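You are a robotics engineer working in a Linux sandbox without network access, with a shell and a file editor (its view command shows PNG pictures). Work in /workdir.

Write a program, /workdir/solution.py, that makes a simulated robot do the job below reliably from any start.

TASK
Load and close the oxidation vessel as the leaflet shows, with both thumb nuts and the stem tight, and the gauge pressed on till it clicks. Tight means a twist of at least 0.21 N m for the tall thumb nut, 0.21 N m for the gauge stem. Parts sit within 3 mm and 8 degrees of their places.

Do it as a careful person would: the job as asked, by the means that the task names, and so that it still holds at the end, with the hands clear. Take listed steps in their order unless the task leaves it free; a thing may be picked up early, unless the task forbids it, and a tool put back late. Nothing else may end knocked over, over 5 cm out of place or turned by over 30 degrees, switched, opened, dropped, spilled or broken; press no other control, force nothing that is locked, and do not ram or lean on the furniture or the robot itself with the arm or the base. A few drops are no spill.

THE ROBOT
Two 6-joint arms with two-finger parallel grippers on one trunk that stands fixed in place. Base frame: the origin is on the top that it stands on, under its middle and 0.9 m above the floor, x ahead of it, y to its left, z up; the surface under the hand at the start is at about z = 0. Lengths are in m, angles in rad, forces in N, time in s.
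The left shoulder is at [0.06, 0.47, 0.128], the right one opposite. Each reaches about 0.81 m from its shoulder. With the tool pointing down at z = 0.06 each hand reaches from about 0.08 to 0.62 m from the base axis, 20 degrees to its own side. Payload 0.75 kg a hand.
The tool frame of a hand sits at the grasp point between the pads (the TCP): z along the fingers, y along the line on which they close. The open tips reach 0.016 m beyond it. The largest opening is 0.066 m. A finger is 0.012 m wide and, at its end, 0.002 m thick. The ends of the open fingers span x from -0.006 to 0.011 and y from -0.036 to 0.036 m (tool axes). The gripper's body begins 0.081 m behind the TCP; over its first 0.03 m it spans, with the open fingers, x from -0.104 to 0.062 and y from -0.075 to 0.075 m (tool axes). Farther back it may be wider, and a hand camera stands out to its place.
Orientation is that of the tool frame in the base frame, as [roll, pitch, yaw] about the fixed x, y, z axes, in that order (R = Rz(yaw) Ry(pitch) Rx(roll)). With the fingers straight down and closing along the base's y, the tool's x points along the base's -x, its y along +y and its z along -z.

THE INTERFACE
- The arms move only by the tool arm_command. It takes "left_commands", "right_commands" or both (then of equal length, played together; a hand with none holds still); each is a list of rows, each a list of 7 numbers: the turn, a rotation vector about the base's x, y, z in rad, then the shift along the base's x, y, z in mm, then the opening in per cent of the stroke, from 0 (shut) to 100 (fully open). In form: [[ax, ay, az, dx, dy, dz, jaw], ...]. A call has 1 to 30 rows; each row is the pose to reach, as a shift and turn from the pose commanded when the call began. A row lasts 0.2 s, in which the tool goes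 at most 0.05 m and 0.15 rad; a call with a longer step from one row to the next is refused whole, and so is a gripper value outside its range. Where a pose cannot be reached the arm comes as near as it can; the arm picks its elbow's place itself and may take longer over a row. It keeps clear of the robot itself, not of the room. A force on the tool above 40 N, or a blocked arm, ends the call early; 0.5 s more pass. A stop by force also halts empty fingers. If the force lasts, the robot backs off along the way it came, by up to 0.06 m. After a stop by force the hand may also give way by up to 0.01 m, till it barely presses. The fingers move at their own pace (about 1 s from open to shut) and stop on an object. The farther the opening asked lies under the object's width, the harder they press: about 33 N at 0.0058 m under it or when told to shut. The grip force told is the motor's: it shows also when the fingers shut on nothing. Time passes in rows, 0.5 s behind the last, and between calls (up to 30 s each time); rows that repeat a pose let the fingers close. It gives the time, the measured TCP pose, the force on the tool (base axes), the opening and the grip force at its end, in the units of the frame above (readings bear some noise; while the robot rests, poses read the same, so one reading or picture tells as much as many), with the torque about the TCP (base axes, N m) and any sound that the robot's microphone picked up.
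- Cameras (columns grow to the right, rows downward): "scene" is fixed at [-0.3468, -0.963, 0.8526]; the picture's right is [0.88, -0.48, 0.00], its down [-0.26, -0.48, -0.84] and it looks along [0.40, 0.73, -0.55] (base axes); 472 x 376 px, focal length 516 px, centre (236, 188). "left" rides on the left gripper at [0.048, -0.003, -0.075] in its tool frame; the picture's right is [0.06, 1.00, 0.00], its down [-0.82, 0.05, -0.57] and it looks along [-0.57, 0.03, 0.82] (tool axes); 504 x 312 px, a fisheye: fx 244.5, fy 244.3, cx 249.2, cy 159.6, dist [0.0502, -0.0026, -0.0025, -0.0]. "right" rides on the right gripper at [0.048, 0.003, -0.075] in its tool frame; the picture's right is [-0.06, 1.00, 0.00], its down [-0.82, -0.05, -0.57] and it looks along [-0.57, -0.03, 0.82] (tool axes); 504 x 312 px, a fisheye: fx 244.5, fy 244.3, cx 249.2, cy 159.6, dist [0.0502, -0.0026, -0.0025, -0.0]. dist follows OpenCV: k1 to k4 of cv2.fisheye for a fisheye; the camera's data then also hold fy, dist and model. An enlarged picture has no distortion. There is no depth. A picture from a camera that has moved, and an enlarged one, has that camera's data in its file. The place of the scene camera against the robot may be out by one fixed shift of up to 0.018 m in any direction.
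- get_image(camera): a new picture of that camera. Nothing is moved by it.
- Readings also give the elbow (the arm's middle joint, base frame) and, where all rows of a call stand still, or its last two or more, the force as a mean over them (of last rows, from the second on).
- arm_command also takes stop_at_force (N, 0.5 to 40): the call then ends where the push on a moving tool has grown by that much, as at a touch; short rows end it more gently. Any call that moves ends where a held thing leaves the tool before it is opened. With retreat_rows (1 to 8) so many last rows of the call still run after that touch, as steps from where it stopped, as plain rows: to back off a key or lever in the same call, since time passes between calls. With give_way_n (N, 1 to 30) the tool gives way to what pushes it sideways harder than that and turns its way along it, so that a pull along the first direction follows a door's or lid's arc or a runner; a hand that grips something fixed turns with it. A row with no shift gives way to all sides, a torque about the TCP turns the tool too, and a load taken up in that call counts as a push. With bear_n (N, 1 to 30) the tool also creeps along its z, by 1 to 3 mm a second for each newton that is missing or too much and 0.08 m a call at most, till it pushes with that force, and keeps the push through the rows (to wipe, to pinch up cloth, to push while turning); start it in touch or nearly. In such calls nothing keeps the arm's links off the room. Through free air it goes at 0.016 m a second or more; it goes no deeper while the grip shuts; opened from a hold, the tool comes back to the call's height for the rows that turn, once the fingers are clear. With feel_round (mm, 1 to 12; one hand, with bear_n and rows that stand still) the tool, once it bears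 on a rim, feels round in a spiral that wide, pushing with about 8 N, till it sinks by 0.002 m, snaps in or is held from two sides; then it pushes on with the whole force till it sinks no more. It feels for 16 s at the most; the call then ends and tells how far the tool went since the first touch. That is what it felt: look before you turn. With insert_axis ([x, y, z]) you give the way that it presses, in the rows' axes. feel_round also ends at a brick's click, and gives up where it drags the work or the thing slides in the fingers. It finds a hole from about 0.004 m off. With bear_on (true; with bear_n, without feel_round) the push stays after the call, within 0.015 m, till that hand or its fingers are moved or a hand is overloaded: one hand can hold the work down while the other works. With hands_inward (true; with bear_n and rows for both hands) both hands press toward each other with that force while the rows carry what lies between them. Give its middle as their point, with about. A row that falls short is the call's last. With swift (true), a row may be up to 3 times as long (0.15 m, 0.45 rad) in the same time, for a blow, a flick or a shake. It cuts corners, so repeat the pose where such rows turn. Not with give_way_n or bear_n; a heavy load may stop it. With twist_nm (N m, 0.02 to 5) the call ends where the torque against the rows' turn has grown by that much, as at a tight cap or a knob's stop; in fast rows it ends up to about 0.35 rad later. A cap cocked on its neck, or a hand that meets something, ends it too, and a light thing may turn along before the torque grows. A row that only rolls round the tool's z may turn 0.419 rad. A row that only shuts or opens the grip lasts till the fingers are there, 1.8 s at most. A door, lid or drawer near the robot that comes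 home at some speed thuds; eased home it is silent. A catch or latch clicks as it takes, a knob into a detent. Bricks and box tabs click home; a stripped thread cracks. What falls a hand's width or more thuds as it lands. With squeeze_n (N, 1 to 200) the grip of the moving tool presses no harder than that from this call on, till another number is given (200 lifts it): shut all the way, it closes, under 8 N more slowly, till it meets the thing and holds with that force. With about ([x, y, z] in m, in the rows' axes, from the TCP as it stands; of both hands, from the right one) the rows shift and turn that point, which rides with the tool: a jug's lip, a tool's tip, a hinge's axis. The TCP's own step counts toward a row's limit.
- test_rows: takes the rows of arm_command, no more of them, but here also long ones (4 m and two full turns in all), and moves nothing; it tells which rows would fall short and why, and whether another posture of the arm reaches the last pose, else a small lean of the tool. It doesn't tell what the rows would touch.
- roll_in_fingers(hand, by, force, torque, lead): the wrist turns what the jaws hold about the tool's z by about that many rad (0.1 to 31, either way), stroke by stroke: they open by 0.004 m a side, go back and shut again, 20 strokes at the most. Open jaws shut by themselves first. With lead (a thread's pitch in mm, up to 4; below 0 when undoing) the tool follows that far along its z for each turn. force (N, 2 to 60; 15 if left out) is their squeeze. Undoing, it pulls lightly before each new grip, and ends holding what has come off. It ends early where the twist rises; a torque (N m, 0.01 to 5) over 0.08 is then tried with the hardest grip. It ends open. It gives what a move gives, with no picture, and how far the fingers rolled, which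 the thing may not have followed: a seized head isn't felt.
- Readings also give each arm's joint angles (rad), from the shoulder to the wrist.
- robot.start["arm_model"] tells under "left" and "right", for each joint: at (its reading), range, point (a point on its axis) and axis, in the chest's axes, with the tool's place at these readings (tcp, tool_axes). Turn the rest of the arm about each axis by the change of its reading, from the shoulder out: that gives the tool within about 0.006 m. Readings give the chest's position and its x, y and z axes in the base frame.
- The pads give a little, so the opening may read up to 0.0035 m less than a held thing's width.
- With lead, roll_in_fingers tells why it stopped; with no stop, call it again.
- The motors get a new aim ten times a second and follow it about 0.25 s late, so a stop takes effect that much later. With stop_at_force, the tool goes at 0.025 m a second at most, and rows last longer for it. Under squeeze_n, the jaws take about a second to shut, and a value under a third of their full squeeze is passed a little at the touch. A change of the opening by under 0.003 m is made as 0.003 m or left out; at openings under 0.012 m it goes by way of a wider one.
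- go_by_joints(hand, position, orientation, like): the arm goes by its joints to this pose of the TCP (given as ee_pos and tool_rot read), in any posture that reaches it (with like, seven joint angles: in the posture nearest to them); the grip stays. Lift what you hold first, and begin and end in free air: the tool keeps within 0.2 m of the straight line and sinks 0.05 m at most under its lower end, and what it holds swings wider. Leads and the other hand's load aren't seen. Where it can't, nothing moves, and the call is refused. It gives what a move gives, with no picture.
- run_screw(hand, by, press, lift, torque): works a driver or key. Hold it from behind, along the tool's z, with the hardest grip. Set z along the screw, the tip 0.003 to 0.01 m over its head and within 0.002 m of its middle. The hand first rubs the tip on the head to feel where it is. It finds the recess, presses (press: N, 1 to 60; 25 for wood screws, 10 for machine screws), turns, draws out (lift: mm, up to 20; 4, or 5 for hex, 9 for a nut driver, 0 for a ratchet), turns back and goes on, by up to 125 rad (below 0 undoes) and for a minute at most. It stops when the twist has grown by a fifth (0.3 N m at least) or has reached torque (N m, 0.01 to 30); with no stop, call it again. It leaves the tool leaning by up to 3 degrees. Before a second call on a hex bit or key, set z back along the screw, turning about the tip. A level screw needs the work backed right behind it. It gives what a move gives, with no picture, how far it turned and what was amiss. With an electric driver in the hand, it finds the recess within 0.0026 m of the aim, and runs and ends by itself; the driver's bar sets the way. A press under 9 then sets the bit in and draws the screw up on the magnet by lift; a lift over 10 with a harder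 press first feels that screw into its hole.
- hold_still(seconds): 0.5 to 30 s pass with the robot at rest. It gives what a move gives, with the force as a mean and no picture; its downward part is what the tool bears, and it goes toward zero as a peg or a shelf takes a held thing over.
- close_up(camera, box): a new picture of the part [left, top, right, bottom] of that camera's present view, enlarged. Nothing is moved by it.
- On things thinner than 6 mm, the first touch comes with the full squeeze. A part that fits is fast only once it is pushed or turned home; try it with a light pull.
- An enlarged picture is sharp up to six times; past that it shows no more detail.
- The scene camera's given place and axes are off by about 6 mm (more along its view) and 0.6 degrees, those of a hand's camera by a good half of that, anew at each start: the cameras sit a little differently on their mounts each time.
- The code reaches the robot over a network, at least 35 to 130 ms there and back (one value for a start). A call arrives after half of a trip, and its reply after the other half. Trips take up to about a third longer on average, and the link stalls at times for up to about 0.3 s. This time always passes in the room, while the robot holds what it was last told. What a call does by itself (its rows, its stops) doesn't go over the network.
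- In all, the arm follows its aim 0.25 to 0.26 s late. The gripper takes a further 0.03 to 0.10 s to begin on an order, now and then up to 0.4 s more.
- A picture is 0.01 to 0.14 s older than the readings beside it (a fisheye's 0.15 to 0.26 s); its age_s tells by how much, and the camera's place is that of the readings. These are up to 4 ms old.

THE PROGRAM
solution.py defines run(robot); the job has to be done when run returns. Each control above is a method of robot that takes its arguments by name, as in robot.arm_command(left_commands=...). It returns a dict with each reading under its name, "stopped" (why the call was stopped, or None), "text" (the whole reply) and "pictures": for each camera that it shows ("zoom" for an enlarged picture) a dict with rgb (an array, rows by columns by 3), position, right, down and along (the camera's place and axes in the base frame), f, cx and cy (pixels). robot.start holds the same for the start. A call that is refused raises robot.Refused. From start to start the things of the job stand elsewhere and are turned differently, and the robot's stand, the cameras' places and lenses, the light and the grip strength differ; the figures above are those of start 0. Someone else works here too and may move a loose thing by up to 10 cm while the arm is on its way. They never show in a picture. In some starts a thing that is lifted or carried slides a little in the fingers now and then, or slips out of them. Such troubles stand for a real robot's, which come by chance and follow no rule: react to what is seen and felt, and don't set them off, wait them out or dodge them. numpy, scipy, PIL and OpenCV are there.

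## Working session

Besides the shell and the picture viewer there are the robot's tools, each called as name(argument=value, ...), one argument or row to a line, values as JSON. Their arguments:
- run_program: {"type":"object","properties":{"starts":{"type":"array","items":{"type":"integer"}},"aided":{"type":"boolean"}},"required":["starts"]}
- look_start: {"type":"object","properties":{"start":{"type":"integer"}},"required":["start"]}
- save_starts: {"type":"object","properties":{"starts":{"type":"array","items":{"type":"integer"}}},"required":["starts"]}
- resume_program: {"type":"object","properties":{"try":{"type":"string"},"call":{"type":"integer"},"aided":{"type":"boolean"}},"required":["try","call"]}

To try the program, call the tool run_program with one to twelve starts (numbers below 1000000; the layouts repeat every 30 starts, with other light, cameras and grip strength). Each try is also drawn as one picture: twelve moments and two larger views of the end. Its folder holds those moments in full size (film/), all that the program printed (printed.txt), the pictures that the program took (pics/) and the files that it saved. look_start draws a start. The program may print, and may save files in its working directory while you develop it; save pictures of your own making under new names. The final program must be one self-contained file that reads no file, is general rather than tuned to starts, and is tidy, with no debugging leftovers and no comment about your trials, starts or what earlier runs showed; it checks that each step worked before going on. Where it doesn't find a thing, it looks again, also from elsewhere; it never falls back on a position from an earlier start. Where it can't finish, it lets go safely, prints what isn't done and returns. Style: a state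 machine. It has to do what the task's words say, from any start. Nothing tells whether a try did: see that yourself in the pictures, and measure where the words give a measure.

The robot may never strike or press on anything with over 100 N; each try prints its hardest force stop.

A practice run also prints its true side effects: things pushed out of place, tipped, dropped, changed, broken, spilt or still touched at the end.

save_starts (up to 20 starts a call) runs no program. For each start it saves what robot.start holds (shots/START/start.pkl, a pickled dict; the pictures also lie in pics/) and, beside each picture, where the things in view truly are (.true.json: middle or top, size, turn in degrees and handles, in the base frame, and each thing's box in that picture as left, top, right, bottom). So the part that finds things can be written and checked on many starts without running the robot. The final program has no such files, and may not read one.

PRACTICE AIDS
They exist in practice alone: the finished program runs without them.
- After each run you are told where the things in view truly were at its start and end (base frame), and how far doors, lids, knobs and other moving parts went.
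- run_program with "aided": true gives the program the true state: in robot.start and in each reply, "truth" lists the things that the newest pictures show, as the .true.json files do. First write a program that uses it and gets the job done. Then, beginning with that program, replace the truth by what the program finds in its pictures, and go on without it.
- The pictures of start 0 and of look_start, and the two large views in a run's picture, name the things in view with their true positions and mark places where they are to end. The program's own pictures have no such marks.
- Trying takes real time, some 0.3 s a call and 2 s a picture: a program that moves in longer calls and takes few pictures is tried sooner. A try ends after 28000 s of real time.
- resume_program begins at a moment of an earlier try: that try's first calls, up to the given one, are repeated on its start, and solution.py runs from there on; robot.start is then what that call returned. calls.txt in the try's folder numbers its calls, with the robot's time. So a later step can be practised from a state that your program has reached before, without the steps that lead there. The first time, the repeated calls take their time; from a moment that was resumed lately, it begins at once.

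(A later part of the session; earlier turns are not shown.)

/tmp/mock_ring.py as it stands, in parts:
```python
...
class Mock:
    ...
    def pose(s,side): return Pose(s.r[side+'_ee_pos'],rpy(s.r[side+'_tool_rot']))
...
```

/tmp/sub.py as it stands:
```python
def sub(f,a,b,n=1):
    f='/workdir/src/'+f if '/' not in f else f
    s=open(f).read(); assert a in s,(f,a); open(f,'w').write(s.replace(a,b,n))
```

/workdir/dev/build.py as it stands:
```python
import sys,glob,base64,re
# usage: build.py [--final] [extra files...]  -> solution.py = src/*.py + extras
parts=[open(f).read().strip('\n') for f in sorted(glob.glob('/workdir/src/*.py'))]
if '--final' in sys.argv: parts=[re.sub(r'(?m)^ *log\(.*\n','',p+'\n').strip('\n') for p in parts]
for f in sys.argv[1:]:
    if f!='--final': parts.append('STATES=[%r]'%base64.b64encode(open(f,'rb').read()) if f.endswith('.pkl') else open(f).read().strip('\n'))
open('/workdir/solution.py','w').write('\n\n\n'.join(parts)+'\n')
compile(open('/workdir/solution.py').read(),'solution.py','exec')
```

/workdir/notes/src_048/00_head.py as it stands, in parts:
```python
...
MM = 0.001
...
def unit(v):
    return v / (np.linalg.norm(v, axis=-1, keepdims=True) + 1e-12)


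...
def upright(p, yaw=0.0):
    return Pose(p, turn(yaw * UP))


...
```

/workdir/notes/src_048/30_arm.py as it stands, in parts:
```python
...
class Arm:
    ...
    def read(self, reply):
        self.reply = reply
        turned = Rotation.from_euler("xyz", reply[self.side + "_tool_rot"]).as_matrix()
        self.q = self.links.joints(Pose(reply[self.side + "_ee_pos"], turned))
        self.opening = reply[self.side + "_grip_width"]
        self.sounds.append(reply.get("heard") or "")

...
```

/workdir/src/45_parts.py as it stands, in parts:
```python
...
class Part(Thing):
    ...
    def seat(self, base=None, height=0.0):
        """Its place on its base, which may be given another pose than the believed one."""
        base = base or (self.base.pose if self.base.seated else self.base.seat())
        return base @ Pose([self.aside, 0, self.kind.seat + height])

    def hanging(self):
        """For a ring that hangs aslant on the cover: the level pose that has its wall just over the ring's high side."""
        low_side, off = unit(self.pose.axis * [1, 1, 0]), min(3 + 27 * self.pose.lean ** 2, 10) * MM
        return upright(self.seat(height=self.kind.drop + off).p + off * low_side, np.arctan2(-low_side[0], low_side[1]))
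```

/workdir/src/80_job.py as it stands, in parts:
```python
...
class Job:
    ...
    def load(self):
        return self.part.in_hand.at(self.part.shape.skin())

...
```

View /workdir/view/m.png

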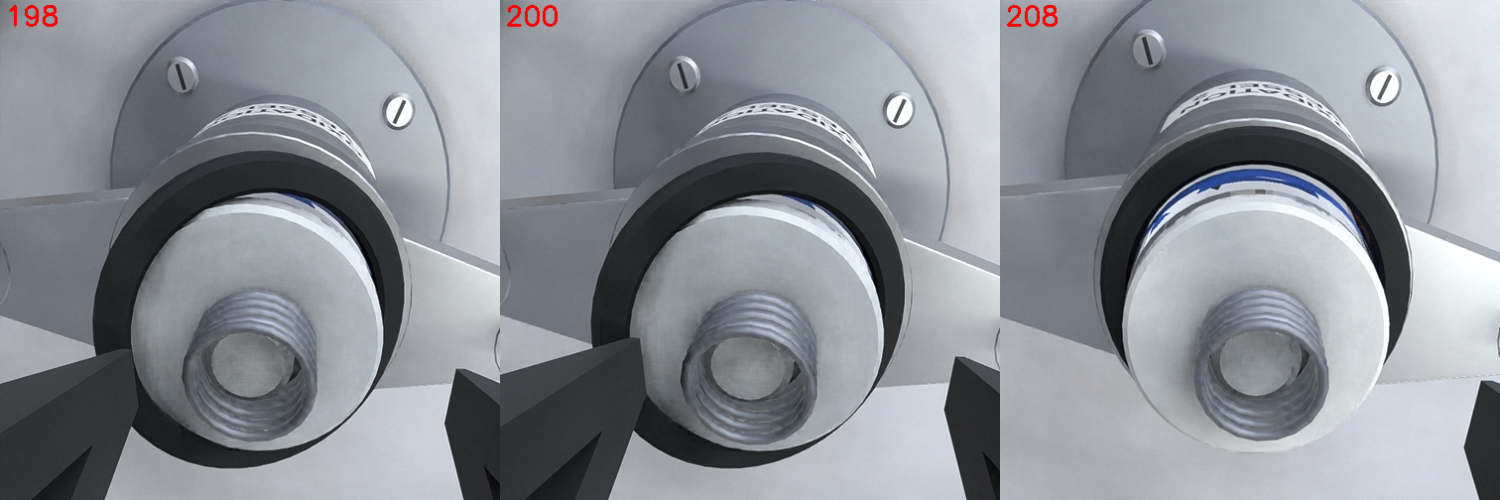

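```bash
cd /workdir && python3 - <<'EOF'
exec(open('/tmp/sub.py').read())
sub('45_parts.py', '''        """For a ring that hangs aslant on the cover: the level pose that has its wall just over the ring's high side."""
        low_side, off = unit(self.pose.axis * [1, 1, 0]), min(3 + 27 * self.pose.lean ** 2, 10) * MM
        return upright(self.seat(height=self.kind.drop + off).p + off * low_side, np.arctan2(-low_side[0], low_side[1]))''',
'''        """For a ring that hangs aslant on the cover: a level pose whose wall lies just over its high side."""
        low_side, off = unit(self.pose.axis * [1, 1, 0]), min(2 + 27 * self.pose.lean ** 2, 10) * MM
        place = self.seat(height=self.kind.drop + off + MM).p + off * low_side
        return upright(place, np.arctan2(-low_side[0], low_side[1]))''')
EOF
cat src/00_head.py src/50_survey.py; diff -r notes/src_044 src | grep -v "^<" | grep -v "log(" | cut -c1-170 | head -150
```

```text
"""Loads and closes the oxidation vessel.

The hand cameras find every part by fitting its known shape to the edges in a
picture. The arms are calibrated against the finger tips and the bolted-down
vessel. A state machine then takes the parts one by one, in the leaflet's
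order, through find, grasp, place and check.

Lengths are in metres, except in the shape tables, which are in millimetres.
"""
import collections
import contextlib
import functools
import itertools

import cv2
import numpy as np
from scipy.optimize import least_squares
from scipy.spatial.transform import Rotation

MM = 0.001
UP = np.array([0.0, 0.0, 1.0])


# ---------------------------------------------------------------- geometry

def turn(vector):
    """Rotation matrix of a rotation vector."""
    return cv2.Rodrigues(np.asarray(vector, float))[0]


def turn_vector(matrix):
    return Rotation.from_matrix(matrix).as_rotvec()


def unit(v):
    return v / (np.linalg.norm(v, axis=-1, keepdims=True) + 1e-12)


def wrap(angle, period=2 * np.pi):
    return (angle + period / 2) % period - period / 2


def swing(a, b):
    """Shortest rotation that takes direction a to direction b."""
    axis = np.cross(a, b)
    return turn(unit(axis) * np.arctan2(np.linalg.norm(axis), a @ b))


class Pose:
    """A place p and an orientation R."""

    def __init__(self, p=(0, 0, 0), R=None):
        self.p = np.array(p, float)
        self.R = np.eye(3) if R is None else np.array(R, float)

    def __matmul__(self, other):
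        return Pose(self.at(other.p), self.R @ other.R)

    def at(self, points):
        """Points of this frame, in the outer frame."""
        return np.asarray(points) @ self.R.T + self.p

    def local(self, points):
        """Points of the outer frame, in this frame."""
        return (np.asarray(points) - self.p) @ self.R

    def inverse(self):
        return Pose(-self.p @ self.R, self.R.T)

    def moved(self, shift, spin=(0, 0, 0), about=None):
        """This pose turned about a point (its own by default), then shifted."""
        about = self.p if about is None else about
        S = turn(spin)
        return Pose(about + S @ (self.p - about) + shift, S @ self.R)

    def up(self, height):
        return Pose(self.p + height * UP, self.R)

    @property
    def axis(self):
        return self.R[:, 2]

    @property
    def yaw(self):
        return np.arctan2(self.R[1, 0] - self.R[0, 1], self.R[0, 0] + self.R[1, 1])

    @property
    def lean(self):
        return np.arccos(np.clip(self.R[2, 2], -1, 1))


def upright(p, yaw=0.0):
    return Pose(p, turn(yaw * UP))


def hand_turn(yaw, tilt=0.0, roll=0.0):
    """Fingers down, camera facing the heading yaw; a positive tilt raises the camera."""
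    return turn(yaw * UP) @ np.diag([-1.0, 1.0, -1.0]) @ turn([0, tilt, 0]) @ turn([roll, 0, 0])


# ------------------------------------------------------------------ survey

WIDE = (130, 0, 370, 240)


def calibrate(sightings, arms, vessel):
    """Sets the arms' errors so that all sightings agree on one upright vessel; gives its pose."""
    top = [0, 0, 0.07]
    doubt = np.tile([0.03, 0.02, 0.02, 0.05, 0.05, 0.05, 0.006, 0.006, 0.006], len(arms))

    def misses(x):
        place, errors = upright([x[0], x[1], 0], x[2]), dict(zip(arms, x[3:].reshape(-1, 9)))
        out = [x[3:] / doubt]
        for arm, q, seen, blur in sightings:
            pose = arm.camera(q, errors[arm]) @ seen
            out += [(pose.at(top) - place.at(top)) / (blur * MM), turn_vector(pose.R @ place.R.T) / (blur * 0.008)]
        return np.concatenate(out)

    x = least_squares(misses, np.r_[vessel.p[:2], vessel.yaw, np.ravel([arm.errors for arm in arms])],
                      loss="soft_l1", x_scale=0.01).x
    for arm, errors in zip(arms, x[3:].reshape(-1, 9)):
        arm.errors = errors
    return upright([x[0], x[1], 0], x[2])
diff -r notes/src_044/00_head.py src/00_head.py
10a11
> import contextlib
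diff -r notes/src_044/10_shape.py src/10_shape.py
122c122
---
> WASHER = Shape(washer(SHINY, 4.8, 9.85, 2.1))
125c125
---
> GASKET = Shape(washer(WARM, 5.6, 11.8, 1.5))
diff -r notes/src_044/30_arm.py src/30_arm.py
60,64d59
77,78c72,73
---
>         self.mount = Pose(np.array([47.9, -2.85 * self.sign, -74.3]) * MM,
>                           Rotation.from_euler("xyz", [-0.6125, 0.0007, np.pi / 2 - 0.06 * self.sign]).as_matrix())
219d213
diff -r notes/src_044/40_room.py src/40_room.py
74,75c74,76
---
>         hand = np.vstack([fine, HAND_BODY])
>         spare = np.r_[np.clip(-0.1 * hand[:, 2], 0, 0.006), np.full(len(forearm), 0.05)]
>         points = np.vstack([pose.at(hand), forearm])
diff -r notes/src_044/45_parts.py src/45_parts.py
44c44
---
>                  over=20, room=12, wall=26.6, drop=21.5, touch=(52, 3, 0), forces=[5], ribs=[-60]),
94c94
---
>         self.rests = self.searches = self.dead_ends = 0
102a103,108
> 
>     def hanging(self):
>         """For a ring that hangs aslant on the cover: a level pose whose wall lies just over its high side."""
>         low_side, off = unit(self.pose.axis * [1, 1, 0]), min(2 + 27 * self.pose.lean ** 2, 10) * MM
>         place = self.seat(height=self.kind.drop + off + MM).p + off * low_side
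>         return upright(place, np.arctan2(-low_side[0], low_side[1]))
diff -r notes/src_044/60_scene.py src/60_scene.py
70c70,71
---
>             width = 0.52 + 0.12 * sum(part.searches for part in wanted)
>             places = self.candidates(views, kind, rests, stack, kind.sure + surer, width) if wanted else ()
79,80c80,81
---
>     def candidates(self, views, kind, rests, others, least, width):
>         """The places, up to so far beside the vessel, where the views show a part of this kind; the surest first."""
87c88
---
>                 free = abs(middle[1] - self.vessel.pose.p[1]) < width and self.distance(middle[None], self.boards)[0] > 0
190a192,200
> 
>     def check_round(self, view, ring):
>         """Notes what the work on the ring has knocked off. Ring and spring in their places vouch for the cover."""
>         for part in self.parts[::-1]:
>             if part.name in ("spring", "cover") and part.seated:
>                 if not self.off_seat(view, part):
>                     part.seated, part.pose = False, None
>                 elif ring.seated:
>                     break
diff -r notes/src_044/70_plan.py src/70_plan.py
28c28,31
---
>         """How well a pose and the way into it suit the arm; at zero or below they do not.
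> 
>         Each plan that comes to nothing makes the next one do with less room.
>         """
32a36
>         gap += min(2 * self.part.dead_ends, 5) * MM
diff -r notes/src_044/80_job.py src/80_job.py
19c19,20
---
>         self.arm = self.part = self.move = self.rest = self.shots = self.base = self.before = None
>         self.lead = np.zeros(3)
158a160
>         """Finds the leaflet and the parts. Of two like parts, the left one gets the left stud."""
161a164,166
>         for a, b in itertools.pairwise(scene.parts):
>             if a.name == b.name and a.pose and b.pose and (a.middle - b.middle)[1] * (a.seat().p - b.seat().p)[1] < 0:
>                 a.aside, b.aside = b.aside, a.aside
182c187,190
---
>         """Looks for a part that is not where it was: round its last place, all over the table, and on its seat.
> 
>         Each search that fails makes the next one wider.
>         """
184,188c192,197
---
>         for k in range(5) if part.last_seen else ():
>             shift = (0.12 + 0.08 * (part.searches % 3)) * bool(k) * turn((k * np.pi / 2 + part.searches) * UP)[:, 0]
>             with contextlib.suppress(Trouble):
>                 self.look_down(part.last_seen.p * [1, 1, 0] + shift, (0.36, 0.42, 0.5))
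>                 shots.append((self.arm, self.arm.snap(WIDE)))
>                 scene.locate([part], shots, fallen=True, surer=0.13)
191a201
>         part.searches += not part.pose
204a215
>             part.dead_ends += 1
215c226
---
>         near = 0.006 + max((tool.at(TIP) - part.skin) @ tool.axis)
252c263
---
>         return {"ring": self.unhook, "gauge": self.press}.get(part.name, self.tighten) if part.seated else self.lift
270c281,282
---
>         self.rest, self.lead = self.move.rest, np.zeros(3)
>         return self.set_down if self.rest else self.carry
274,275c286,288
---
>         arm, part, rest = self.arm, self.part, self.rest
>         ignore = self.scene.boards * part.on_rib(rest)
>         self.scene.go(arm, arm.nearest(rest.up(0.025) @ part.in_hand.inverse()), self.load, ignore, 0.15, exact=True)
282c295
---
>                     or self.scene.clearance(arm, goal, arm.opening, None, ignore) < 0):
306,307c319
---
>             miss, held = self.miss(height, 1.5 * MM if k else 4.5 * MM) + self.lead, self.held
310c322
---
>                 R = turn(UP * wrap(part.seat(self.base).yaw - Pose(R=R).yaw, np.pi)) @ R
316c328
---
>             arm.approach(Pose(held.p + miss, R) @ part.in_hand.inverse(), (0.55 if k else 0.9) * MM, 4, part.in_hand.p)
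319c331,334
---
>         """Lowers the part, first just into its entry and then all the way.
> 
>         If it hangs, the next try aims off by a share of this one's miss.
>         """
328c343,344
---
>                 miss = self.miss(0, 2 * MM)
>                 before, above = above, -miss[2]
330c346
---
>                 if above < height + 0.003 or above > (before + height) / 2:
332a349
>                 self.lead = np.clip(self.lead + miss * [1, 1, 0] / 3, -MM, MM)
365a383,392
>     def unhook(self):
>         """Sweeps the high side of a ring that hangs on the cover outward and down, and follows it to the rim."""
>         arm, part, hold = self.arm, self.part, self.move.hold
>         for height in (part.kind.drop, part.kind.drop - 3 * MM, 0):
>             place = self.scene.as_seen(part.seat(height=height)).at(hold.centre)
>             arm.push(place - arm.pose.at(hold.local(hold.centre)), 0.012 if height else 0.03)
>         return self.press
> 
391a419,420
>         if part.name == "ring":
```

```bash
cd /workdir && export OMP_NUM_THREADS=1 OPENBLAS_NUM_THREADS=1; python3 /tmp/mock_ring.py 0 5 9 2>&1 | tail -6; python3 dev/build.py --final; grep -n -E "\blog\(|\btz\(|truth|DEV|open\(" solution.py; python3 -m pyflakes solution.py 2>&1 | head -5; wc solution.py; awk 'length>125' solution.py | wc -l; cp solution.py notes/final_050.py; cp -r src notes/src_050
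```

```text
== 5 check: the ring is not home
The vessel is loaded and closed.
   sim 877 s, 398 moves, 155 pics, cpu 36
== 9 check: the ring is not home
The vessel is loaded and closed.
   sim 862 s, 393 moves, 150 pics, cpu 27
python3.13: No module named pyflakes
  1977  12775 101579 solution.py
1
```

run_program(
  starts=[154,155,156,157,158,159,160,161,162,163,164,165],
)

```text
start 154: the program ran to its end; ended at 1485 s after 758 calls; force stops 0; side effects: none; picture: runs/050_start154/film.png
truly, at the start (base frame, m): glass liner middle [0.443, 0.158, 0.042], turned 153.0 degrees; copper coil middle [0.55, 0.285, 0.037], turned 124.0 degrees; white liner cover middle [0.388, -0.012, 0.009], turned 159.0 degrees; hold-down spring middle [0.171, 0.017, 0.008], turned -180.0 degrees; black seal ring middle [0.23, 0.248, 0.018], turned -77.0 degrees; steel vessel head middle [0.322, -0.268, 0.025], turned -73.0 degrees; steel washer middle [0.246, 0.18, 0.017], turned -77.0 degrees; steel washer middle [0.257, 0.132, 0.017], turned -77.0 degrees; copper gasket middle [0.137, -0.175, 0.017], turned -67.0 degrees; tall thumb nut middle [0.097, 0.147, 0.012], turned -173.0 degrees; tall thumb nut middle [0.221, -0.314, 0.014], turned -167.0 degrees; gauge stem middle [0.396, -0.092, 0.012], turned 53.0 degrees; pressure gauge middle [0.328, -0.105, 0.02], turned -115.0 degrees; rib board middle [0.244, 0.19, 0.008], turned -77.0 degrees; peg board middle [0.132, -0.164, 0.011], turned -67.0 degrees; leaflet middle [0.586, -0.168, 0.133], turned -79.0 degrees
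truly, at the end (base frame, m): glass liner middle [0.29, 0.02, 0.062], turned -11.0 degrees; copper coil middle [0.29, 0.021, 0.061], turned 83.0 degrees; white liner cover middle [0.29, 0.02, 0.11], turned 139.0 degrees; hold-down spring middle [0.29, 0.02, 0.118], turned -180.0 degrees; black seal ring middle [0.289, 0.02, 0.09], turned 93.0 degrees; steel vessel head middle [0.29, 0.019, 0.117], turned 90.0 degrees; steel washer middle [0.29, 0.082, 0.101], turned 147.0 degrees; steel washer middle [0.29, -0.042, 0.101], turned -175.0 degrees; copper gasket middle [0.289, 0.019, 0.133], turned 164.0 degrees; tall thumb nut middle [0.29, 0.082, 0.122], turned -173.0 degrees; tall thumb nut middle [0.29, -0.042, 0.122], turned -131.0 degrees; gauge stem middle [0.29, 0.019, 0.164], turned -161.0 degrees; pressure gauge middle [0.29, 0.019, 0.203], turned 140.0 degrees; steel ball pot middle [0.307, -0.602, 0.016], turned -78.0 degrees; black ball cup middle [0.2, -0.6, 0.006], turned -90.0 degrees; bronze thrust disc middle [0.2, -0.7, 0.005], turned -90.0 degrees
check: the ring is not home
The vessel is loaded and closed.

start 155: the program ran to its end; ended at 1399 s after 749 calls; force stops 0; side effects: none; picture: runs/050_start155/film.png
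truly, at the start (base frame, m): glass liner middle [0.375, 0.165, 0.042], turned -98.0 degrees; copper coil middle [0.443, 0.132, 0.037], turned 28.0 degrees; white liner cover middle [0.376, 0.305, 0.009], turned -95.0 degrees; hold-down spring middle [0.522, 0.28, 0.008], turned 121.0 degrees; black seal ring middle [0.174, 0.1, 0.018], turned -105.0 degrees; steel vessel head middle [0.433, -0.224, 0.025], turned 58.0 degrees; steel washer middle [0.156, 0.033, 0.017], turned -105.0 degrees; steel washer middle [0.143, -0.016, 0.017], turned -105.0 degrees; copper gasket middle [0.296, -0.233, 0.017], turned -94.0 degrees; tall thumb nut middle [0.407, 0.051, 0.012], turned -175.0 degrees; tall thumb nut middle [0.304, -0.372, 0.014], turned 160.0 degrees; gauge stem middle [0.268, -0.039, 0.012], turned 63.0 degrees; pressure gauge middle [0.145, -0.317, 0.02], turned 153.0 degrees; peg board middle [0.297, -0.221, 0.011], turned -94.0 degrees; rib board middle [0.159, 0.042, 0.008], turned -105.0 degrees; leaflet middle [0.646, -0.089, 0.133], turned -89.0 degrees
truly, at the end (base frame, m): glass liner middle [0.34, -0.03, 0.062], turned 7.0 degrees; copper coil middle [0.34, -0.03, 0.061], turned 74.0 degrees; white liner cover middle [0.34, -0.03, 0.11], turned 101.0 degrees; hold-down spring middle [0.34, -0.03, 0.118], turned 132.0 degrees; black seal ring middle [0.341, -0.03, 0.09], turned -142.0 degrees; steel vessel head middle [0.34, -0.03, 0.117], turned -90.0 degrees; steel washer middle [0.34, 0.032, 0.101], turned -163.0 degrees; steel washer middle [0.341, -0.091, 0.101], turned 0.0 degrees; copper gasket middle [0.341, -0.03, 0.133], turned -18.0 degrees; tall thumb nut middle [0.34, 0.032, 0.122], turned 91.0 degrees; tall thumb nut middle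 [0.34, -0.092, 0.122], turned -46.0 degrees; gauge stem middle [0.34, -0.03, 0.164], turned -84.0 degrees; pressure gauge middle [0.34, -0.03, 0.203], turned 34.0 degrees; steel ball pot middle [0.357, -0.652, 0.016], turned -78.0 degrees; black ball cup middle [0.25, -0.65, 0.006], turned -90.0 degrees; peg board middle [0.297, -0.221, 0.011], turned -94.0 degrees
reach: the cover is not where it was
check: the ring is not home
The vessel is loaded and closed.

start 156: the program ran to its end; ended at 1480 s after 782 calls; force stops 0; side effects: none; picture: runs/050_start156/film.png
truly, at the start (base frame, m): glass liner middle [0.425, 0.021, 0.042], turned -149.0 degrees; copper coil middle [0.141, 0.324, 0.037], turned 58.0 degrees; white liner cover middle [0.349, 0.217, 0.009], turned -99.0 degrees; hold-down spring middle [0.315, 0.116, 0.008], turned -156.0 degrees; black seal ring middle [0.212, 0.173, 0.018], turned -117.0 degrees; steel vessel head middle [0.376, -0.211, 0.025], turned 12.0 degrees; steel washer middle [0.18, 0.111, 0.017], turned -117.0 degrees; steel washer middle [0.157, 0.066, 0.017], turned -117.0 degrees; copper gasket middle [0.245, -0.262, 0.017], turned -90.0 degrees; tall thumb nut middle [0.186, -0.262, 0.012], turned 35.0 degrees; tall thumb nut middle [0.424, -0.301, 0.014], turned 165.0 degrees; gauge stem middle [0.314, 0.065, 0.012], turned 133.0 degrees; pressure gauge middle [0.178, -0.35, 0.02], turned -175.0 degrees; rib board middle [0.185, 0.12, 0.008], turned -117.0 degrees; peg board middle [0.245, -0.25, 0.011], turned -90.0 degrees; leaflet middle [0.626, -0.21, 0.133], turned -93.0 degrees
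truly, at the end (base frame, m): glass liner middle [0.34, -0.029, 0.062], turned -162.0 degrees; copper coil middle [0.339, -0.029, 0.061], turned -68.0 degrees; white liner cover middle [0.34, -0.029, 0.11], turned -8.0 degrees; hold-down spring middle [0.34, -0.03, 0.118], turned -110.0 degrees; black seal ring middle [0.339, -0.029, 0.09], turned 111.0 degrees; steel vessel head middle [0.34, -0.029, 0.117], turned -91.0 degrees; steel washer middle [0.34, 0.032, 0.101], turned -145.0 degrees; steel washer middle [0.34, -0.093, 0.101], turned 4.0 degrees; copper gasket middle [0.341, -0.029, 0.133], turned -49.0 degrees; tall thumb nut middle [0.34, 0.032, 0.122], turned -25.0 degrees; tall thumb nut middle [0.34, -0.092, 0.122], turned -117.0 degrees; gauge stem middle [0.34, -0.029, 0.164], turned 106.0 degrees; pressure gauge middle [0.34, -0.029, 0.203], turned 65.0 degrees; steel ball pot middle [0.357, -0.652, 0.016], turned -78.0 degrees; black ball cup middle [0.25, -0.65, 0.006], turned -90.0 degrees; peg board middle [0.245, -0.25, 0.011], turned -90.0 degrees
check: the washer is not on its seat
The vessel is loaded and closed.

start 157: the program ran to its end; ended at 1431 s after 765 calls; force stops 0; side effects: none; picture: runs/050_start157/film.png
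truly, at the start (base frame, m): glass liner middle [0.54, 0.223, 0.042], turned -28.0 degrees; copper coil middle [0.346, 0.366, 0.037], turned 0.0 degrees; white liner cover middle [0.367, 0.28, 0.009], turned -92.0 degrees; hold-down spring middle [0.339, 0.194, 0.008], turned 78.0 degrees; black seal ring middle [0.191, 0.32, 0.018], turned -71.0 degrees; steel vessel head middle [0.336, -0.196, 0.025], turned 101.0 degrees; steel washer middle [0.213, 0.254, 0.017], turned -71.0 degrees; steel washer middle [0.23, 0.207, 0.017], turned -71.0 degrees; copper gasket middle [0.136, -0.121, 0.017], turned -113.0 degrees; tall thumb nut middle [0.356, -0.042, 0.012], turned -143.0 degrees; tall thumb nut middle [0.229, 0.085, 0.014], turned 153.0 degrees; gauge stem middle [0.415, 0.091, 0.012], turned -91.0 degrees; pressure gauge middle [0.066, -0.222, 0.02], turned 68.0 degrees; rib board middle [0.21, 0.264, 0.008], turned -71.0 degrees; peg board middle [0.141, -0.11, 0.011], turned -113.0 degrees; leaflet middle [0.664, -0.066, 0.133], turned -92.0 degrees
truly, at the end (base frame, m): glass liner middle [0.339, 0.07, 0.062], turned -27.0 degrees; copper coil middle [0.34, 0.069, 0.061], turned 92.0 degrees; white liner cover middle [0.34, 0.07, 0.11], turned -3.0 degrees; hold-down spring middle [0.339, 0.07, 0.118], turned 81.0 degrees; black seal ring middle [0.339, 0.069, 0.09], turned 99.0 degrees; steel vessel head middle [0.34, 0.07, 0.117], turned 90.0 degrees; steel washer middle [0.34, 0.132, 0.1], turned 168.0 degrees; steel washer middle [0.339, 0.008, 0.102], turned 3.0 degrees; tall thumb nut middle [0.34, 0.008, 0.123], turned 78.0 degrees; tall thumb nut middle [0.34, 0.132, 0.121], turned 60.0 degrees; gauge stem middle [0.34, 0.071, 0.165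], turned 154.0 degrees; pressure gauge middle [0.34, 0.071, 0.204], turned -7.0 degrees; steel ball pot middle [0.357, -0.552, 0.016], turned -78.0 degrees; black ball cup middle [0.25, -0.55, 0.006], turned -90.0 degrees; bronze thrust disc middle [0.25, -0.65, 0.005], turned -90.0 degrees; rib board middle [0.209, 0.265, 0.008], turned -71.0 degrees
check: the ring is not home
The vessel is loaded and closed.

start 158: the program ran to its end; ended at 1415 s after 775 calls; force stops 0; side effects: none; picture: runs/050_start158/film.png
truly, at the start (base frame, m): glass liner middle [0.266, 0.028, 0.042], turned -79.0 degrees; copper coil middle [0.489, 0.208, 0.037], turned 109.0 degrees; white liner cover middle [0.489, 0.09, 0.009], turned 90.0 degrees; hold-down spring middle [0.342, 0.22, 0.008], turned 23.0 degrees; black seal ring middle [0.169, 0.193, 0.018], turned -107.0 degrees; steel vessel head middle [0.414, -0.279, 0.025], turned -136.0 degrees; steel washer middle [0.148, 0.127, 0.017], turned -107.0 degrees; steel washer middle [0.133, 0.079, 0.017], turned -107.0 degrees; copper gasket middle [0.113, -0.151, 0.017], turned -76.0 degrees; tall thumb nut middle [0.377, 0.066, 0.012], turned -58.0 degrees; tall thumb nut middle [0.448, -0.083, 0.014], turned -25.0 degrees; gauge stem middle [0.382, -0.164, 0.012], turned 3.0 degrees; pressure gauge middle [0.283, -0.075, 0.02], turned 49.0 degrees; rib board middle [0.151, 0.136, 0.008], turned -107.0 degrees; peg board middle [0.11, -0.139, 0.011], turned -76.0 degrees; leaflet middle [0.646, -0.176, 0.133], turned -82.0 degrees
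truly, at the end (base frame, m): glass liner middle [0.34, -0.029, 0.062], turned -92.0 degrees; copper coil middle [0.34, -0.029, 0.061], turned 157.0 degrees; white liner cover middle [0.34, -0.029, 0.11], turned 76.0 degrees; hold-down spring middle [0.341, -0.029, 0.118], turned 121.0 degrees; black seal ring middle [0.34, -0.029, 0.09], turned 108.0 degrees; steel vessel head middle [0.34, -0.029, 0.117], turned 90.0 degrees; steel washer middle [0.34, 0.032, 0.101], turned -168.0 degrees; steel washer middle [0.34, -0.092, 0.101], turned 14.0 degrees; copper gasket middle [0.341, -0.029, 0.133], turned 104.0 degrees; tall thumb nut middle [0.34, 0.032, 0.122], turned 158.0 degrees; tall thumb nut middle [0.34, -0.092, 0.122], turned -146.0 degrees; gauge stem middle [0.34, -0.029, 0.164], turned -160.0 degrees; pressure gauge middle [0.34, -0.029, 0.203], turned 168.0 degrees; steel ball pot middle [0.357, -0.652, 0.016], turned -78.0 degrees; black ball cup middle [0.25, -0.65, 0.006], turned -90.0 degrees; computer mouse middle [0.08, 0.628, 0.019], turned -95.0 degrees
check: the ring is not home
insert: the gauge does not go in
insert: the gauge does not go in
insert: the gauge does not go in
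The vessel is loaded and closed.

start 159: the program ran to its end; ended at 1324 s after 681 calls; force stops 0; side effects: none; picture: runs/050_start159/film.png
truly, at the start (base frame, m): glass liner middle [0.263, 0.346, 0.042], turned 19.0 degrees; copper coil middle [0.302, 0.045, 0.037], turned 82.0 degrees; white liner cover middle [-0.007, 0.195, 0.009], turned 18.0 degrees; hold-down spring middle [0.208, 0.107, 0.008], turned -95.0 degrees; black seal ring middle [0.127, 0.221, 0.018], turned -87.0 degrees; steel vessel head middle [0.256, -0.227, 0.025], turned 6.0 degrees; steel washer middle [0.131, 0.151, 0.017], turned -87.0 degrees; steel washer middle [0.134, 0.101, 0.017], turned -87.0 degrees; copper gasket middle [0.018, -0.19, 0.017], turned -107.0 degrees; tall thumb nut middle [0.251, -0.311, 0.012], turned 133.0 degrees; tall thumb nut middle [0.12, -0.213, 0.014], turned -89.0 degrees; gauge stem middle [0.28, -0.065, 0.012], turned 63.0 degrees; pressure gauge middle [0.203, -0.124, 0.02], turned -57.0 degrees; leaflet middle [0.51, 0.019, 0.133], turned -74.0 degrees; rib board middle [0.13, 0.162, 0.008], turned -87.0 degrees; peg board middle [0.021, -0.178, 0.011], turned -107.0 degrees
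truly, at the end (base frame, m): glass liner middle [0.19, 0.021, 0.062], turned 18.0 degrees; copper coil middle [0.19, 0.02, 0.061], turned 83.0 degrees; hold-down spring middle [0.19, 0.022, 0.118], turned -98.0 degrees; black seal ring middle [0.189, 0.022, 0.09], turned -83.0 degrees; steel vessel head middle [0.19, 0.021, 0.117], turned 90.0 degrees; steel washer middle [0.19, 0.082, 0.101], turned -178.0 degrees; steel washer middle [0.19, -0.042, 0.101], turned -178.0 degrees; tall thumb nut middle [0.19, -0.042, 0.122], turned 100.0 degrees; tall thumb nut middle [0.19, 0.082, 0.122], turned 166.0 degrees; gauge stem middle [0.19, 0.021, 0.164], turned 110.0 degrees; pressure gauge middle [0.19, 0.021, 0.203], turned -123.0 degrees; steel ball pot middle [0.207, -0.602, 0.016], turned -78.0 degrees; leaflet middle [0.449, -0.75, 0.133], turned -90.0 degrees; black ball cup middle [0.1, -0.6, 0.006], turned -90.0 degrees
insert: the gauge does not go in
The vessel is loaded and closed.

start 160: the program ran to its end; ended at 1889 s after 987 calls; force stops 0; side effects: none; picture: runs/050_start160/film.png
truly, at the start (base frame, m): glass liner middle [0.554, 0.194, 0.042], turned 155.0 degrees; copper coil middle [0.388, 0.066, 0.037], turned 55.0 degrees; white liner cover middle [0.41, 0.315, 0.009], turned 168.0 degrees; hold-down spring middle [0.058, 0.124, 0.008], turned -92.0 degrees; black seal ring middle [0.244, 0.272, 0.018], turned -56.0 degrees; steel vessel head middle [0.426, -0.336, 0.025], turned 39.0 degrees; steel washer middle [0.282, 0.214, 0.017], turned -56.0 degrees; steel washer middle [0.31, 0.172, 0.017], turned -56.0 degrees; copper gasket middle [0.133, -0.142, 0.017], turned -73.0 degrees; tall thumb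 nut middle [0.455, -0.046, 0.012], turned -156.0 degrees; tall thumb nut middle [0.366, -0.126, 0.014], turned 91.0 degrees; gauge stem middle [0.438, -0.195, 0.012], turned 159.0 degrees; pressure gauge middle [0.268, -0.011, 0.02], turned -147.0 degrees; rib board middle [0.277, 0.222, 0.008], turned -56.0 degrees; peg board middle [0.129, -0.131, 0.011], turned -73.0 degrees; leaflet middle [0.646, -0.142, 0.133], turned -84.0 degrees
truly, at the end (base frame, m): glass liner middle [0.34, -0.031, 0.062], turned 125.0 degrees; copper coil middle [0.34, -0.031, 0.061], turned 100.0 degrees; white liner cover middle [0.34, -0.03, 0.11], turned 19.0 degrees; black seal ring middle [0.34, -0.031, 0.09], turned 111.0 degrees; steel vessel head middle [0.341, -0.031, 0.117], turned -90.0 degrees; steel washer middle [0.34, 0.032, 0.101], turned -163.0 degrees; steel washer middle [0.34, -0.093, 0.101], turned 1.0 degrees; copper gasket middle [0.341, -0.031, 0.133], turned -106.0 degrees; tall thumb nut middle [0.34, 0.032, 0.122], turned -177.0 degrees; tall thumb nut middle [0.34, -0.092, 0.122], turned 10.0 degrees; gauge stem middle [0.341, -0.031, 0.164], turned -157.0 degrees; pressure gauge middle [0.341, -0.031, 0.203], turned -132.0 degrees; steel ball pot middle [0.357, -0.652, 0.016], turned -78.0 degrees; black ball cup middle [0.25, -0.65, 0.006], turned -90.0 degrees; rib board middle [0.279, 0.22, 0.008], turned -56.0 degrees; computer mouse middle [0.08, 0.628, 0.019], turned -95.0 degrees
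insert: the washer is not seen in the hand
insert: the washer is not seen in the hand
insert: the washer is not seen in the hand
insert: the washer does not go in
reach: the nut is not where it was
tighten: the stem is not in the hand
insert: the gauge does not go in
insert: the gauge does not go in
insert: the gauge does not go in
The vessel is loaded and closed.

start 161: the program ran to its end; ended at 1478 s after 765 calls; force stops 0; side effects: none; picture: runs/050_start161/film.png
truly, at the start (base frame, m): glass liner middle [0.491, 0.284, 0.042], turned -122.0 degrees; copper coil middle [0.468, 0.003, 0.037], turned 125.0 degrees; white liner cover middle [0.404, 0.076, 0.009], turned 74.0 degrees; hold-down spring middle [0.243, -0.003, 0.008], turned 61.0 degrees; black seal ring middle [0.153, 0.189, 0.018], turned -99.0 degrees; steel vessel head middle [0.407, -0.372, 0.025], turned -42.0 degrees; steel washer middle [0.142, 0.12, 0.017], turned -99.0 degrees; steel washer middle [0.134, 0.071, 0.017], turned -99.0 degrees; copper gasket middle [0.199, -0.236, 0.017], turned -70.0 degrees; tall thumb nut middle [0.37, -0.205, 0.012], turned 78.0 degrees; tall thumb nut middle [0.158, -0.13, 0.02], turned -170.0 degrees; gauge stem middle [0.273, -0.413, 0.012], turned -167.0 degrees; pressure gauge middle [0.391, -0.085, 0.02], turned -151.0 degrees; rib board middle [0.144, 0.13, 0.008], turned -99.0 degrees; peg board middle [0.195, -0.225, 0.011], turned -70.0 degrees; leaflet middle [0.66, -0.127, 0.133], turned -81.0 degrees
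truly, at the end (base frame, m): glass liner middle [0.34, -0.03, 0.062], turned 90.0 degrees; white liner cover middle [0.34, -0.03, 0.11], turned 89.0 degrees; hold-down spring middle [0.34, -0.03, 0.118], turned -27.0 degrees; black seal ring middle [0.339, -0.03, 0.09], turned 83.0 degrees; steel vessel head middle [0.341, -0.03, 0.117], turned 90.0 degrees; steel washer middle [0.34, 0.032, 0.101], turned -160.0 degrees; steel washer middle [0.34, -0.092, 0.101], turned -9.0 degrees; tall thumb nut middle [0.34, -0.092, 0.122], turned -116.0 degrees; tall thumb nut middle [0.34, 0.032, 0.122], turned 178.0 degrees; gauge stem middle [0.341, -0.03, 0.164], turned -73.0 degrees; pressure gauge middle [0.341, -0.03, 0.203], turned 90.0 degrees; steel ball pot middle [0.357, -0.652, 0.016], turned -78.0 degrees; black ball cup middle [0.25, -0.65, 0.006], turned -90.0 degrees; peg board middle [0.193, -0.223, 0.011], turned -70.0 degrees; bronze thrust disc middle [0.25, -0.75, 0.005], turned -90.0 degrees
insert: the ring does not go in
check: the ring is not home
The vessel is loaded and closed.

start 162: the program ran to its end; ended at 1635 s after 839 calls; force stops 0; side effects: none; picture: runs/050_start162/film.png
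truly, at the start (base frame, m): glass liner middle [0.234, 0.091, 0.042], turned 171.0 degrees; copper coil middle [0.487, 0.279, 0.037], turned -178.0 degrees; white liner cover middle [0.386, 0.034, 0.009], turned -170.0 degrees; hold-down spring middle [0.373, 0.191, 0.008], turned -20.0 degrees; black seal ring middle [0.095, 0.289, 0.018], turned -62.0 degrees; steel vessel head middle [0.372, -0.126, 0.025], turned -158.0 degrees; steel washer middle [0.127, 0.227, 0.017], turned -62.0 degrees; steel washer middle [0.151, 0.183, 0.017], turned -62.0 degrees; copper gasket middle [0.124, -0.199, 0.017], turned -112.0 degrees; tall thumb nut middle [0.16, 0.055, 0.012], turned 148.0 degrees; tall thumb nut middle [0.177, -0.018, 0.014], turned 158.0 degrees; gauge stem middle [0.328, 0.105, 0.012], turned -38.0 degrees; pressure gauge middle [0.39, -0.26, 0.02], turned -125.0 degrees; peg board middle [0.129, -0.187, 0.011], turned -112.0 degrees; rib board middle [0.123, 0.236, 0.008], turned -62.0 degrees; leaflet middle [0.591, -0.135, 0.133], turned -97.0 degrees
truly, at the end (base frame, m): glass liner middle [0.29, 0.02, 0.062], turned 20.0 degrees; copper coil middle [0.291, 0.019, 0.061], turned -89.0 degrees; white liner cover middle [0.29, 0.02, 0.11], turned 175.0 degrees; hold-down spring middle [0.289, 0.02, 0.118], turned 178.0 degrees; black seal ring middle [0.29, 0.02, 0.09], turned 97.0 degrees; steel vessel head middle [0.29, 0.019, 0.117], turned 90.0 degrees; steel washer middle [0.29, 0.082, 0.101], turned -33.0 degrees; steel washer middle [0.29, -0.042, 0.101], turned -94.0 degrees; tall thumb nut middle [0.29, 0.082, 0.122], turned 139.0 degrees; tall thumb nut middle [0.29, -0.042, 0.122], turned 53.0 degrees; gauge stem middle [0.29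, 0.019, 0.164], turned 145.0 degrees; pressure gauge middle [0.29, 0.019, 0.203], turned -175.0 degrees; steel ball pot middle [0.307, -0.602, 0.016], turned -78.0 degrees; black ball cup middle [0.2, -0.6, 0.006], turned -90.0 degrees; bronze thrust disc middle [0.2, -0.7, 0.005], turned -90.0 degrees; rib board middle [0.122, 0.237, 0.008], turned -62.0 degrees
insert: the washer does not go in
insert: the washer does not go in
insert: the washer is not seen in the hand
carry: the right arm was stopped: stopped in row 6 (right hand): the held thing left the tool; the commanded pose is now the measured one
The vessel is loaded and closed.

start 163: the program ran to its end; ended at 1506 s after 799 calls; force stops 0; side effects: none; picture: runs/050_start163/film.png
truly, at the start (base frame, m): glass liner middle [0.335, 0.248, 0.042], turned 68.0 degrees; copper coil middle [0.393, 0.095, 0.037], turned 149.0 degrees; white liner cover middle [0.345, -0.104, 0.009], turned 39.0 degrees; hold-down spring middle [0.016, 0.223, 0.008], turned 126.0 degrees; black seal ring middle [0.162, 0.316, 0.018], turned -61.0 degrees; steel vessel head middle [0.362, -0.272, 0.025], turned -85.0 degrees; steel washer middle [0.196, 0.255, 0.017], turned -61.0 degrees; steel washer middle [0.22, 0.211, 0.017], turned -61.0 degrees; copper gasket middle [0.145, -0.162, 0.017], turned -90.0 degrees; tall thumb nut middle [0.246, -0.047, 0.012], turned 42.0 degrees; tall thumb nut middle [0.313, 0.122, 0.014], turned -71.0 degrees; gauge stem middle [0.142, 0.018, 0.012], turned 172.0 degrees; pressure gauge middle [0.137, -0.3, 0.02], turned -72.0 degrees; rib board middle [0.191, 0.264, 0.008], turned -61.0 degrees; leaflet middle [0.536, 0.038, 0.133], turned -90.0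 degrees; peg board middle [0.145, -0.15, 0.011], turned -90.0 degrees
truly, at the end (base frame, m): glass liner middle [0.24, 0.071, 0.062], turned 144.0 degrees; copper coil middle [0.24, 0.071, 0.061], turned 158.0 degrees; white liner cover middle [0.24, 0.071, 0.11], turned 10.0 degrees; black seal ring middle [0.24, 0.072, 0.09], turned -63.0 degrees; steel vessel head middle [0.24, 0.071, 0.117], turned -91.0 degrees; steel washer middle [0.239, 0.132, 0.101], turned 155.0 degrees; steel washer middle [0.24, 0.009, 0.101], turned 154.0 degrees; tall thumb nut middle [0.24, 0.008, 0.122], turned -140.0 degrees; tall thumb nut middle [0.24, 0.132, 0.122], turned 95.0 degrees; gauge stem middle [0.24, 0.071, 0.164], turned 54.0 degrees; pressure gauge middle [0.24, 0.071, 0.203], turned -160.0 degrees; steel ball pot middle [0.257, -0.552, 0.016], turned -78.0 degrees; black ball cup middle [0.15, -0.55, 0.006], turned -90.0 degrees; leaflet middle [0.499, -0.7, 0.133], turned -90.0 degrees; bronze thrust disc middle [0.15, -0.65, 0.005], turned -90.0 degrees; rib board middle [0.188, 0.268, 0.008], turned -61.0 degrees
check: the ring is not home
insert: the head does not go in
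insert: the head does not go in
insert: the head does not go in
set_down: the left arm was stopped: stopped in row 9 (left hand): the held thing left the tool; the commanded pose is now the measured one
carry: the left arm was stopped: stopped in row 5 (left hand): the held thing left the tool; the commanded pose is now the measured one
The vessel is loaded and closed.

start 164: the program ran to its end; ended at 1260 s after 684 calls; force stops 0; side effects: none; picture: runs/050_start164/film.png
truly, at the start (base frame, m): glass liner middle [0.609, 0.18, 0.042], turned -3.0 degrees; copper coil middle [0.136, 0.297, 0.037], turned 163.0 degrees; white liner cover middle [0.527, 0.311, 0.009], turned -33.0 degrees; hold-down spring middle [0.491, -0.044, 0.008], turned 1.0 degrees; black seal ring middle [0.361, 0.19, 0.018], turned -128.0 degrees; steel vessel head middle [0.408, -0.188, 0.025], turned -104.0 degrees; steel washer middle [0.318, 0.135, 0.017], turned -128.0 degrees; steel washer middle [0.287, 0.095, 0.017], turned -128.0 degrees; copper gasket middle [0.157, -0.227, 0.017], turned -97.0 degrees; tall thumb nut middle [0.497, -0.286, 0.012], turned -87.0 degrees; tall thumb nut middle [0.434, -0.03, 0.014], turned -78.0 degrees; gauge stem middle [0.291, -0.104, 0.012], turned 99.0 degrees; pressure gauge middle [0.178, -0.158, 0.028], turned -9.0 degrees; rib board middle [0.324, 0.142, 0.008], turned -128.0 degrees; peg board middle [0.159, -0.215, 0.011], turned -97.0 degrees; leaflet middle [0.635, -0.085, 0.133], turned -91.0 degrees
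truly, at the end (base frame, m): glass liner middle [0.34, -0.031, 0.062], turned 33.0 degrees; copper coil middle [0.339, -0.031, 0.061], turned -68.0 degrees; white liner cover middle [0.34, -0.031, 0.11], turned -1.0 degrees; black seal ring middle [0.339, -0.031, 0.09], turned 113.0 degrees; steel vessel head middle [0.34, -0.03, 0.117], turned 90.0 degrees; steel washer middle [0.339, 0.032, 0.101], turned -173.0 degrees; steel washer middle [0.339, -0.092, 0.101], turned 166.0 degrees; copper gasket middle [0.339, -0.031, 0.133], turned 29.0 degrees; tall thumb nut middle [0.34, -0.092, 0.122], turned -84.0 degrees; tall thumb nut middle [0.34, 0.032, 0.122], turned -64.0 degrees; gauge stem middle [0.34, -0.03, 0.164], turned -179.0 degrees; pressure gauge middle [0.34, -0.03, 0.204], turned -113.0 degrees; steel ball pot middle [0.357, -0.652, 0.016], turned -78.0 degrees; black ball cup middle [0.25, -0.65, 0.006], turned -90.0 degrees; computer mouse middle [0.08, 0.628, 0.019], turned -95.0 degrees; peg board middle [0.158, -0.215, 0.011], turned -97.0 degrees
The vessel is loaded and closed.

start 165: the program ran to its end; ended at 1652 s after 864 calls; force stops 0; side effects: none; picture: runs/050_start165/film.png
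truly, at the start (base frame, m): glass liner middle [0.54, 0.235, 0.042], turned 69.0 degrees; copper coil middle [0.211, 0.447, 0.037], turned -146.0 degrees; white liner cover middle [0.382, 0.357, 0.009], turned 137.0 degrees; hold-down spring middle [0.396, 0.107, 0.008], turned -173.0 degrees; black seal ring middle [0.261, 0.321, 0.018], turned -83.0 degrees; steel vessel head middle [0.331, -0.202, 0.025], turned -93.0 degrees; steel washer middle [0.271, 0.252, 0.017], turned -83.0 degrees; steel washer middle [0.277, 0.202, 0.017], turned -83.0 degrees; copper gasket middle [0.154, -0.151, 0.017], turned -113.0 degrees; tall thumb nut middle [0.172, -0.093, 0.02], turned -16.0 degrees; tall thumb nut middle [0.332, -0.071, 0.014], turned 95.0 degrees; gauge stem middle [0.424, -0.176, 0.012], turned 74.0 degrees; pressure gauge middle [0.473, -0.009, 0.02], turned 176.0 degrees; rib board middle [0.269, 0.262, 0.008], turned -83.0 degrees; peg board middle [0.159, -0.14, 0.011], turned -113.0 degrees; leaflet middle [0.649, -0.095, 0.133], turned -80.0 degrees
truly, at the end (base frame, m): glass liner middle [0.341, 0.07, 0.062], turned 68.0 degrees; copper coil middle [0.34, 0.07, 0.061], turned -147.0 degrees; white liner cover middle [0.34, 0.07, 0.11], turned -132.0 degrees; hold-down spring middle [0.341, 0.069, 0.118], turned -174.0 degrees; black seal ring middle [0.341, 0.069, 0.09], turned 97.0 degrees; steel vessel head middle [0.341, 0.07, 0.117], turned -90.0 degrees; steel washer middle [0.34, 0.132, 0.101], turned 172.0 degrees; steel washer middle [0.341, 0.008, 0.101], turned -91.0 degrees; copper gasket middle [0.341, 0.069, 0.133], turned -23.0 degrees; tall thumb nut middle [0.34, 0.008, 0.122], turned -174.0 degrees; tall thumb nut middle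 [0.34, 0.132, 0.122], turned 139.0 degrees; gauge stem middle [0.341, 0.07, 0.164], turned 165.0 degrees; pressure gauge middle [0.341, 0.07, 0.203], turned -153.0 degrees; steel ball pot middle [0.357, -0.552, 0.016], turned -78.0 degrees; black ball cup middle [0.25, -0.55, 0.006], turned -90.0 degrees; bronze thrust disc middle [0.25, -0.65, 0.005], turned -90.0 degrees
reach: the liner is not where it was
check: the ring is not home
insert: the washer does not go in
reach: the nut is not where it was
reach: the nut is not where it was
insert: the gauge does not go in
The vessel is loaded and closed.
```

```bash
cd /workdir; cat dev/tight.py; ls runs/050_start163; sed -n 700,704p runs/050_start163/calls.txt | cut -c1-300; tail -3 runs/050_start163/printed.txt; python3 -c "
import json,glob
f=sorted(glob.glob('runs/050_start163/pics/*zoom.json'))[-1]; print(f, json.load(open(f)))"
```

```text
import re,glob,sys,os,numpy as np
for R in sorted(glob.glob('/workdir/runs/0%s_start*'%sys.argv[1])):
    if not os.path.exists(R+'/log.txt'): continue
    L=open(R+'/log.txt').read()
    for m in re.finditer(r'\[(\d+) \d+\] STATE tighten (\w+) (\w+)\n(.*?)\n[^\n]*STATE',L,re.S):
        if len(sys.argv)>2 and m[2]!=sys.argv[2]: continue
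        rows=re.findall(r'stroke (\S+) (\S+) \[(.*?)\] (\S+) \[.*?\] \[(.*?)\]',m[4])
        if not rows: continue
        P=np.array([r[2].split() for r in rows],float); w=np.linalg.norm(P[:,:2]-P[0,:2],axis=1)
        Y=[[float(v) for v in r[4].split(',') if v] for r in rows]
        n=min(map(len,Y)); y=np.degrees(np.unwrap(np.radians(np.array([v[:n] for v in Y])),axis=0)) if n else np.zeros((len(rows),1))
        y=y[0]-y; y=y[:,abs(y[-1]).argmax()]
        k=max(0,len(rows)-8)
        print(os.path.basename(R)[2:].replace('_start','/'),m[2][0],len(rows),'|',' '.join('%02.0f'%(100*float(r[1])) for r in rows[k:]),'|',' '.join('%.0f'%(v-y[-1]) for v in y[k:]),'| w',' '.join('%.0f'%v for v in w[k:]), '| o %.1f'%(1000*(float(rows[-1][3])-float(rows[0][3]))))
calls.txt
film
film.png
pics
printed.txt
solution.py
700 1327.0 s arm_command
701 1328.0 s arm_command
702 1331.1 s arm_command
703 1331.9 s arm_command
704 1333.4 s arm_command
set_down: the left arm was stopped: stopped in row 9 (left hand): the held thing left the tool; the commanded pose is now the measured one
carry: the left arm was stopped: stopped in row 5 (left hand): the held thing left the tool; the commanded pose is now the measured one
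The vessel is loaded and closed.
runs/050_start163/pics/853_zoom.json {'position': [0.2754, 0.063, 0.3198], 'right': [-0.193, -0.9795, 0.058], 'down': [-0.8292, 0.1944, 0.5241], 'along': [-0.5246, 0.053, -0.8497], 'f': 591.8, 'cx': 299.3, 'cy': 443.4, 'age_s': 0.196}
```

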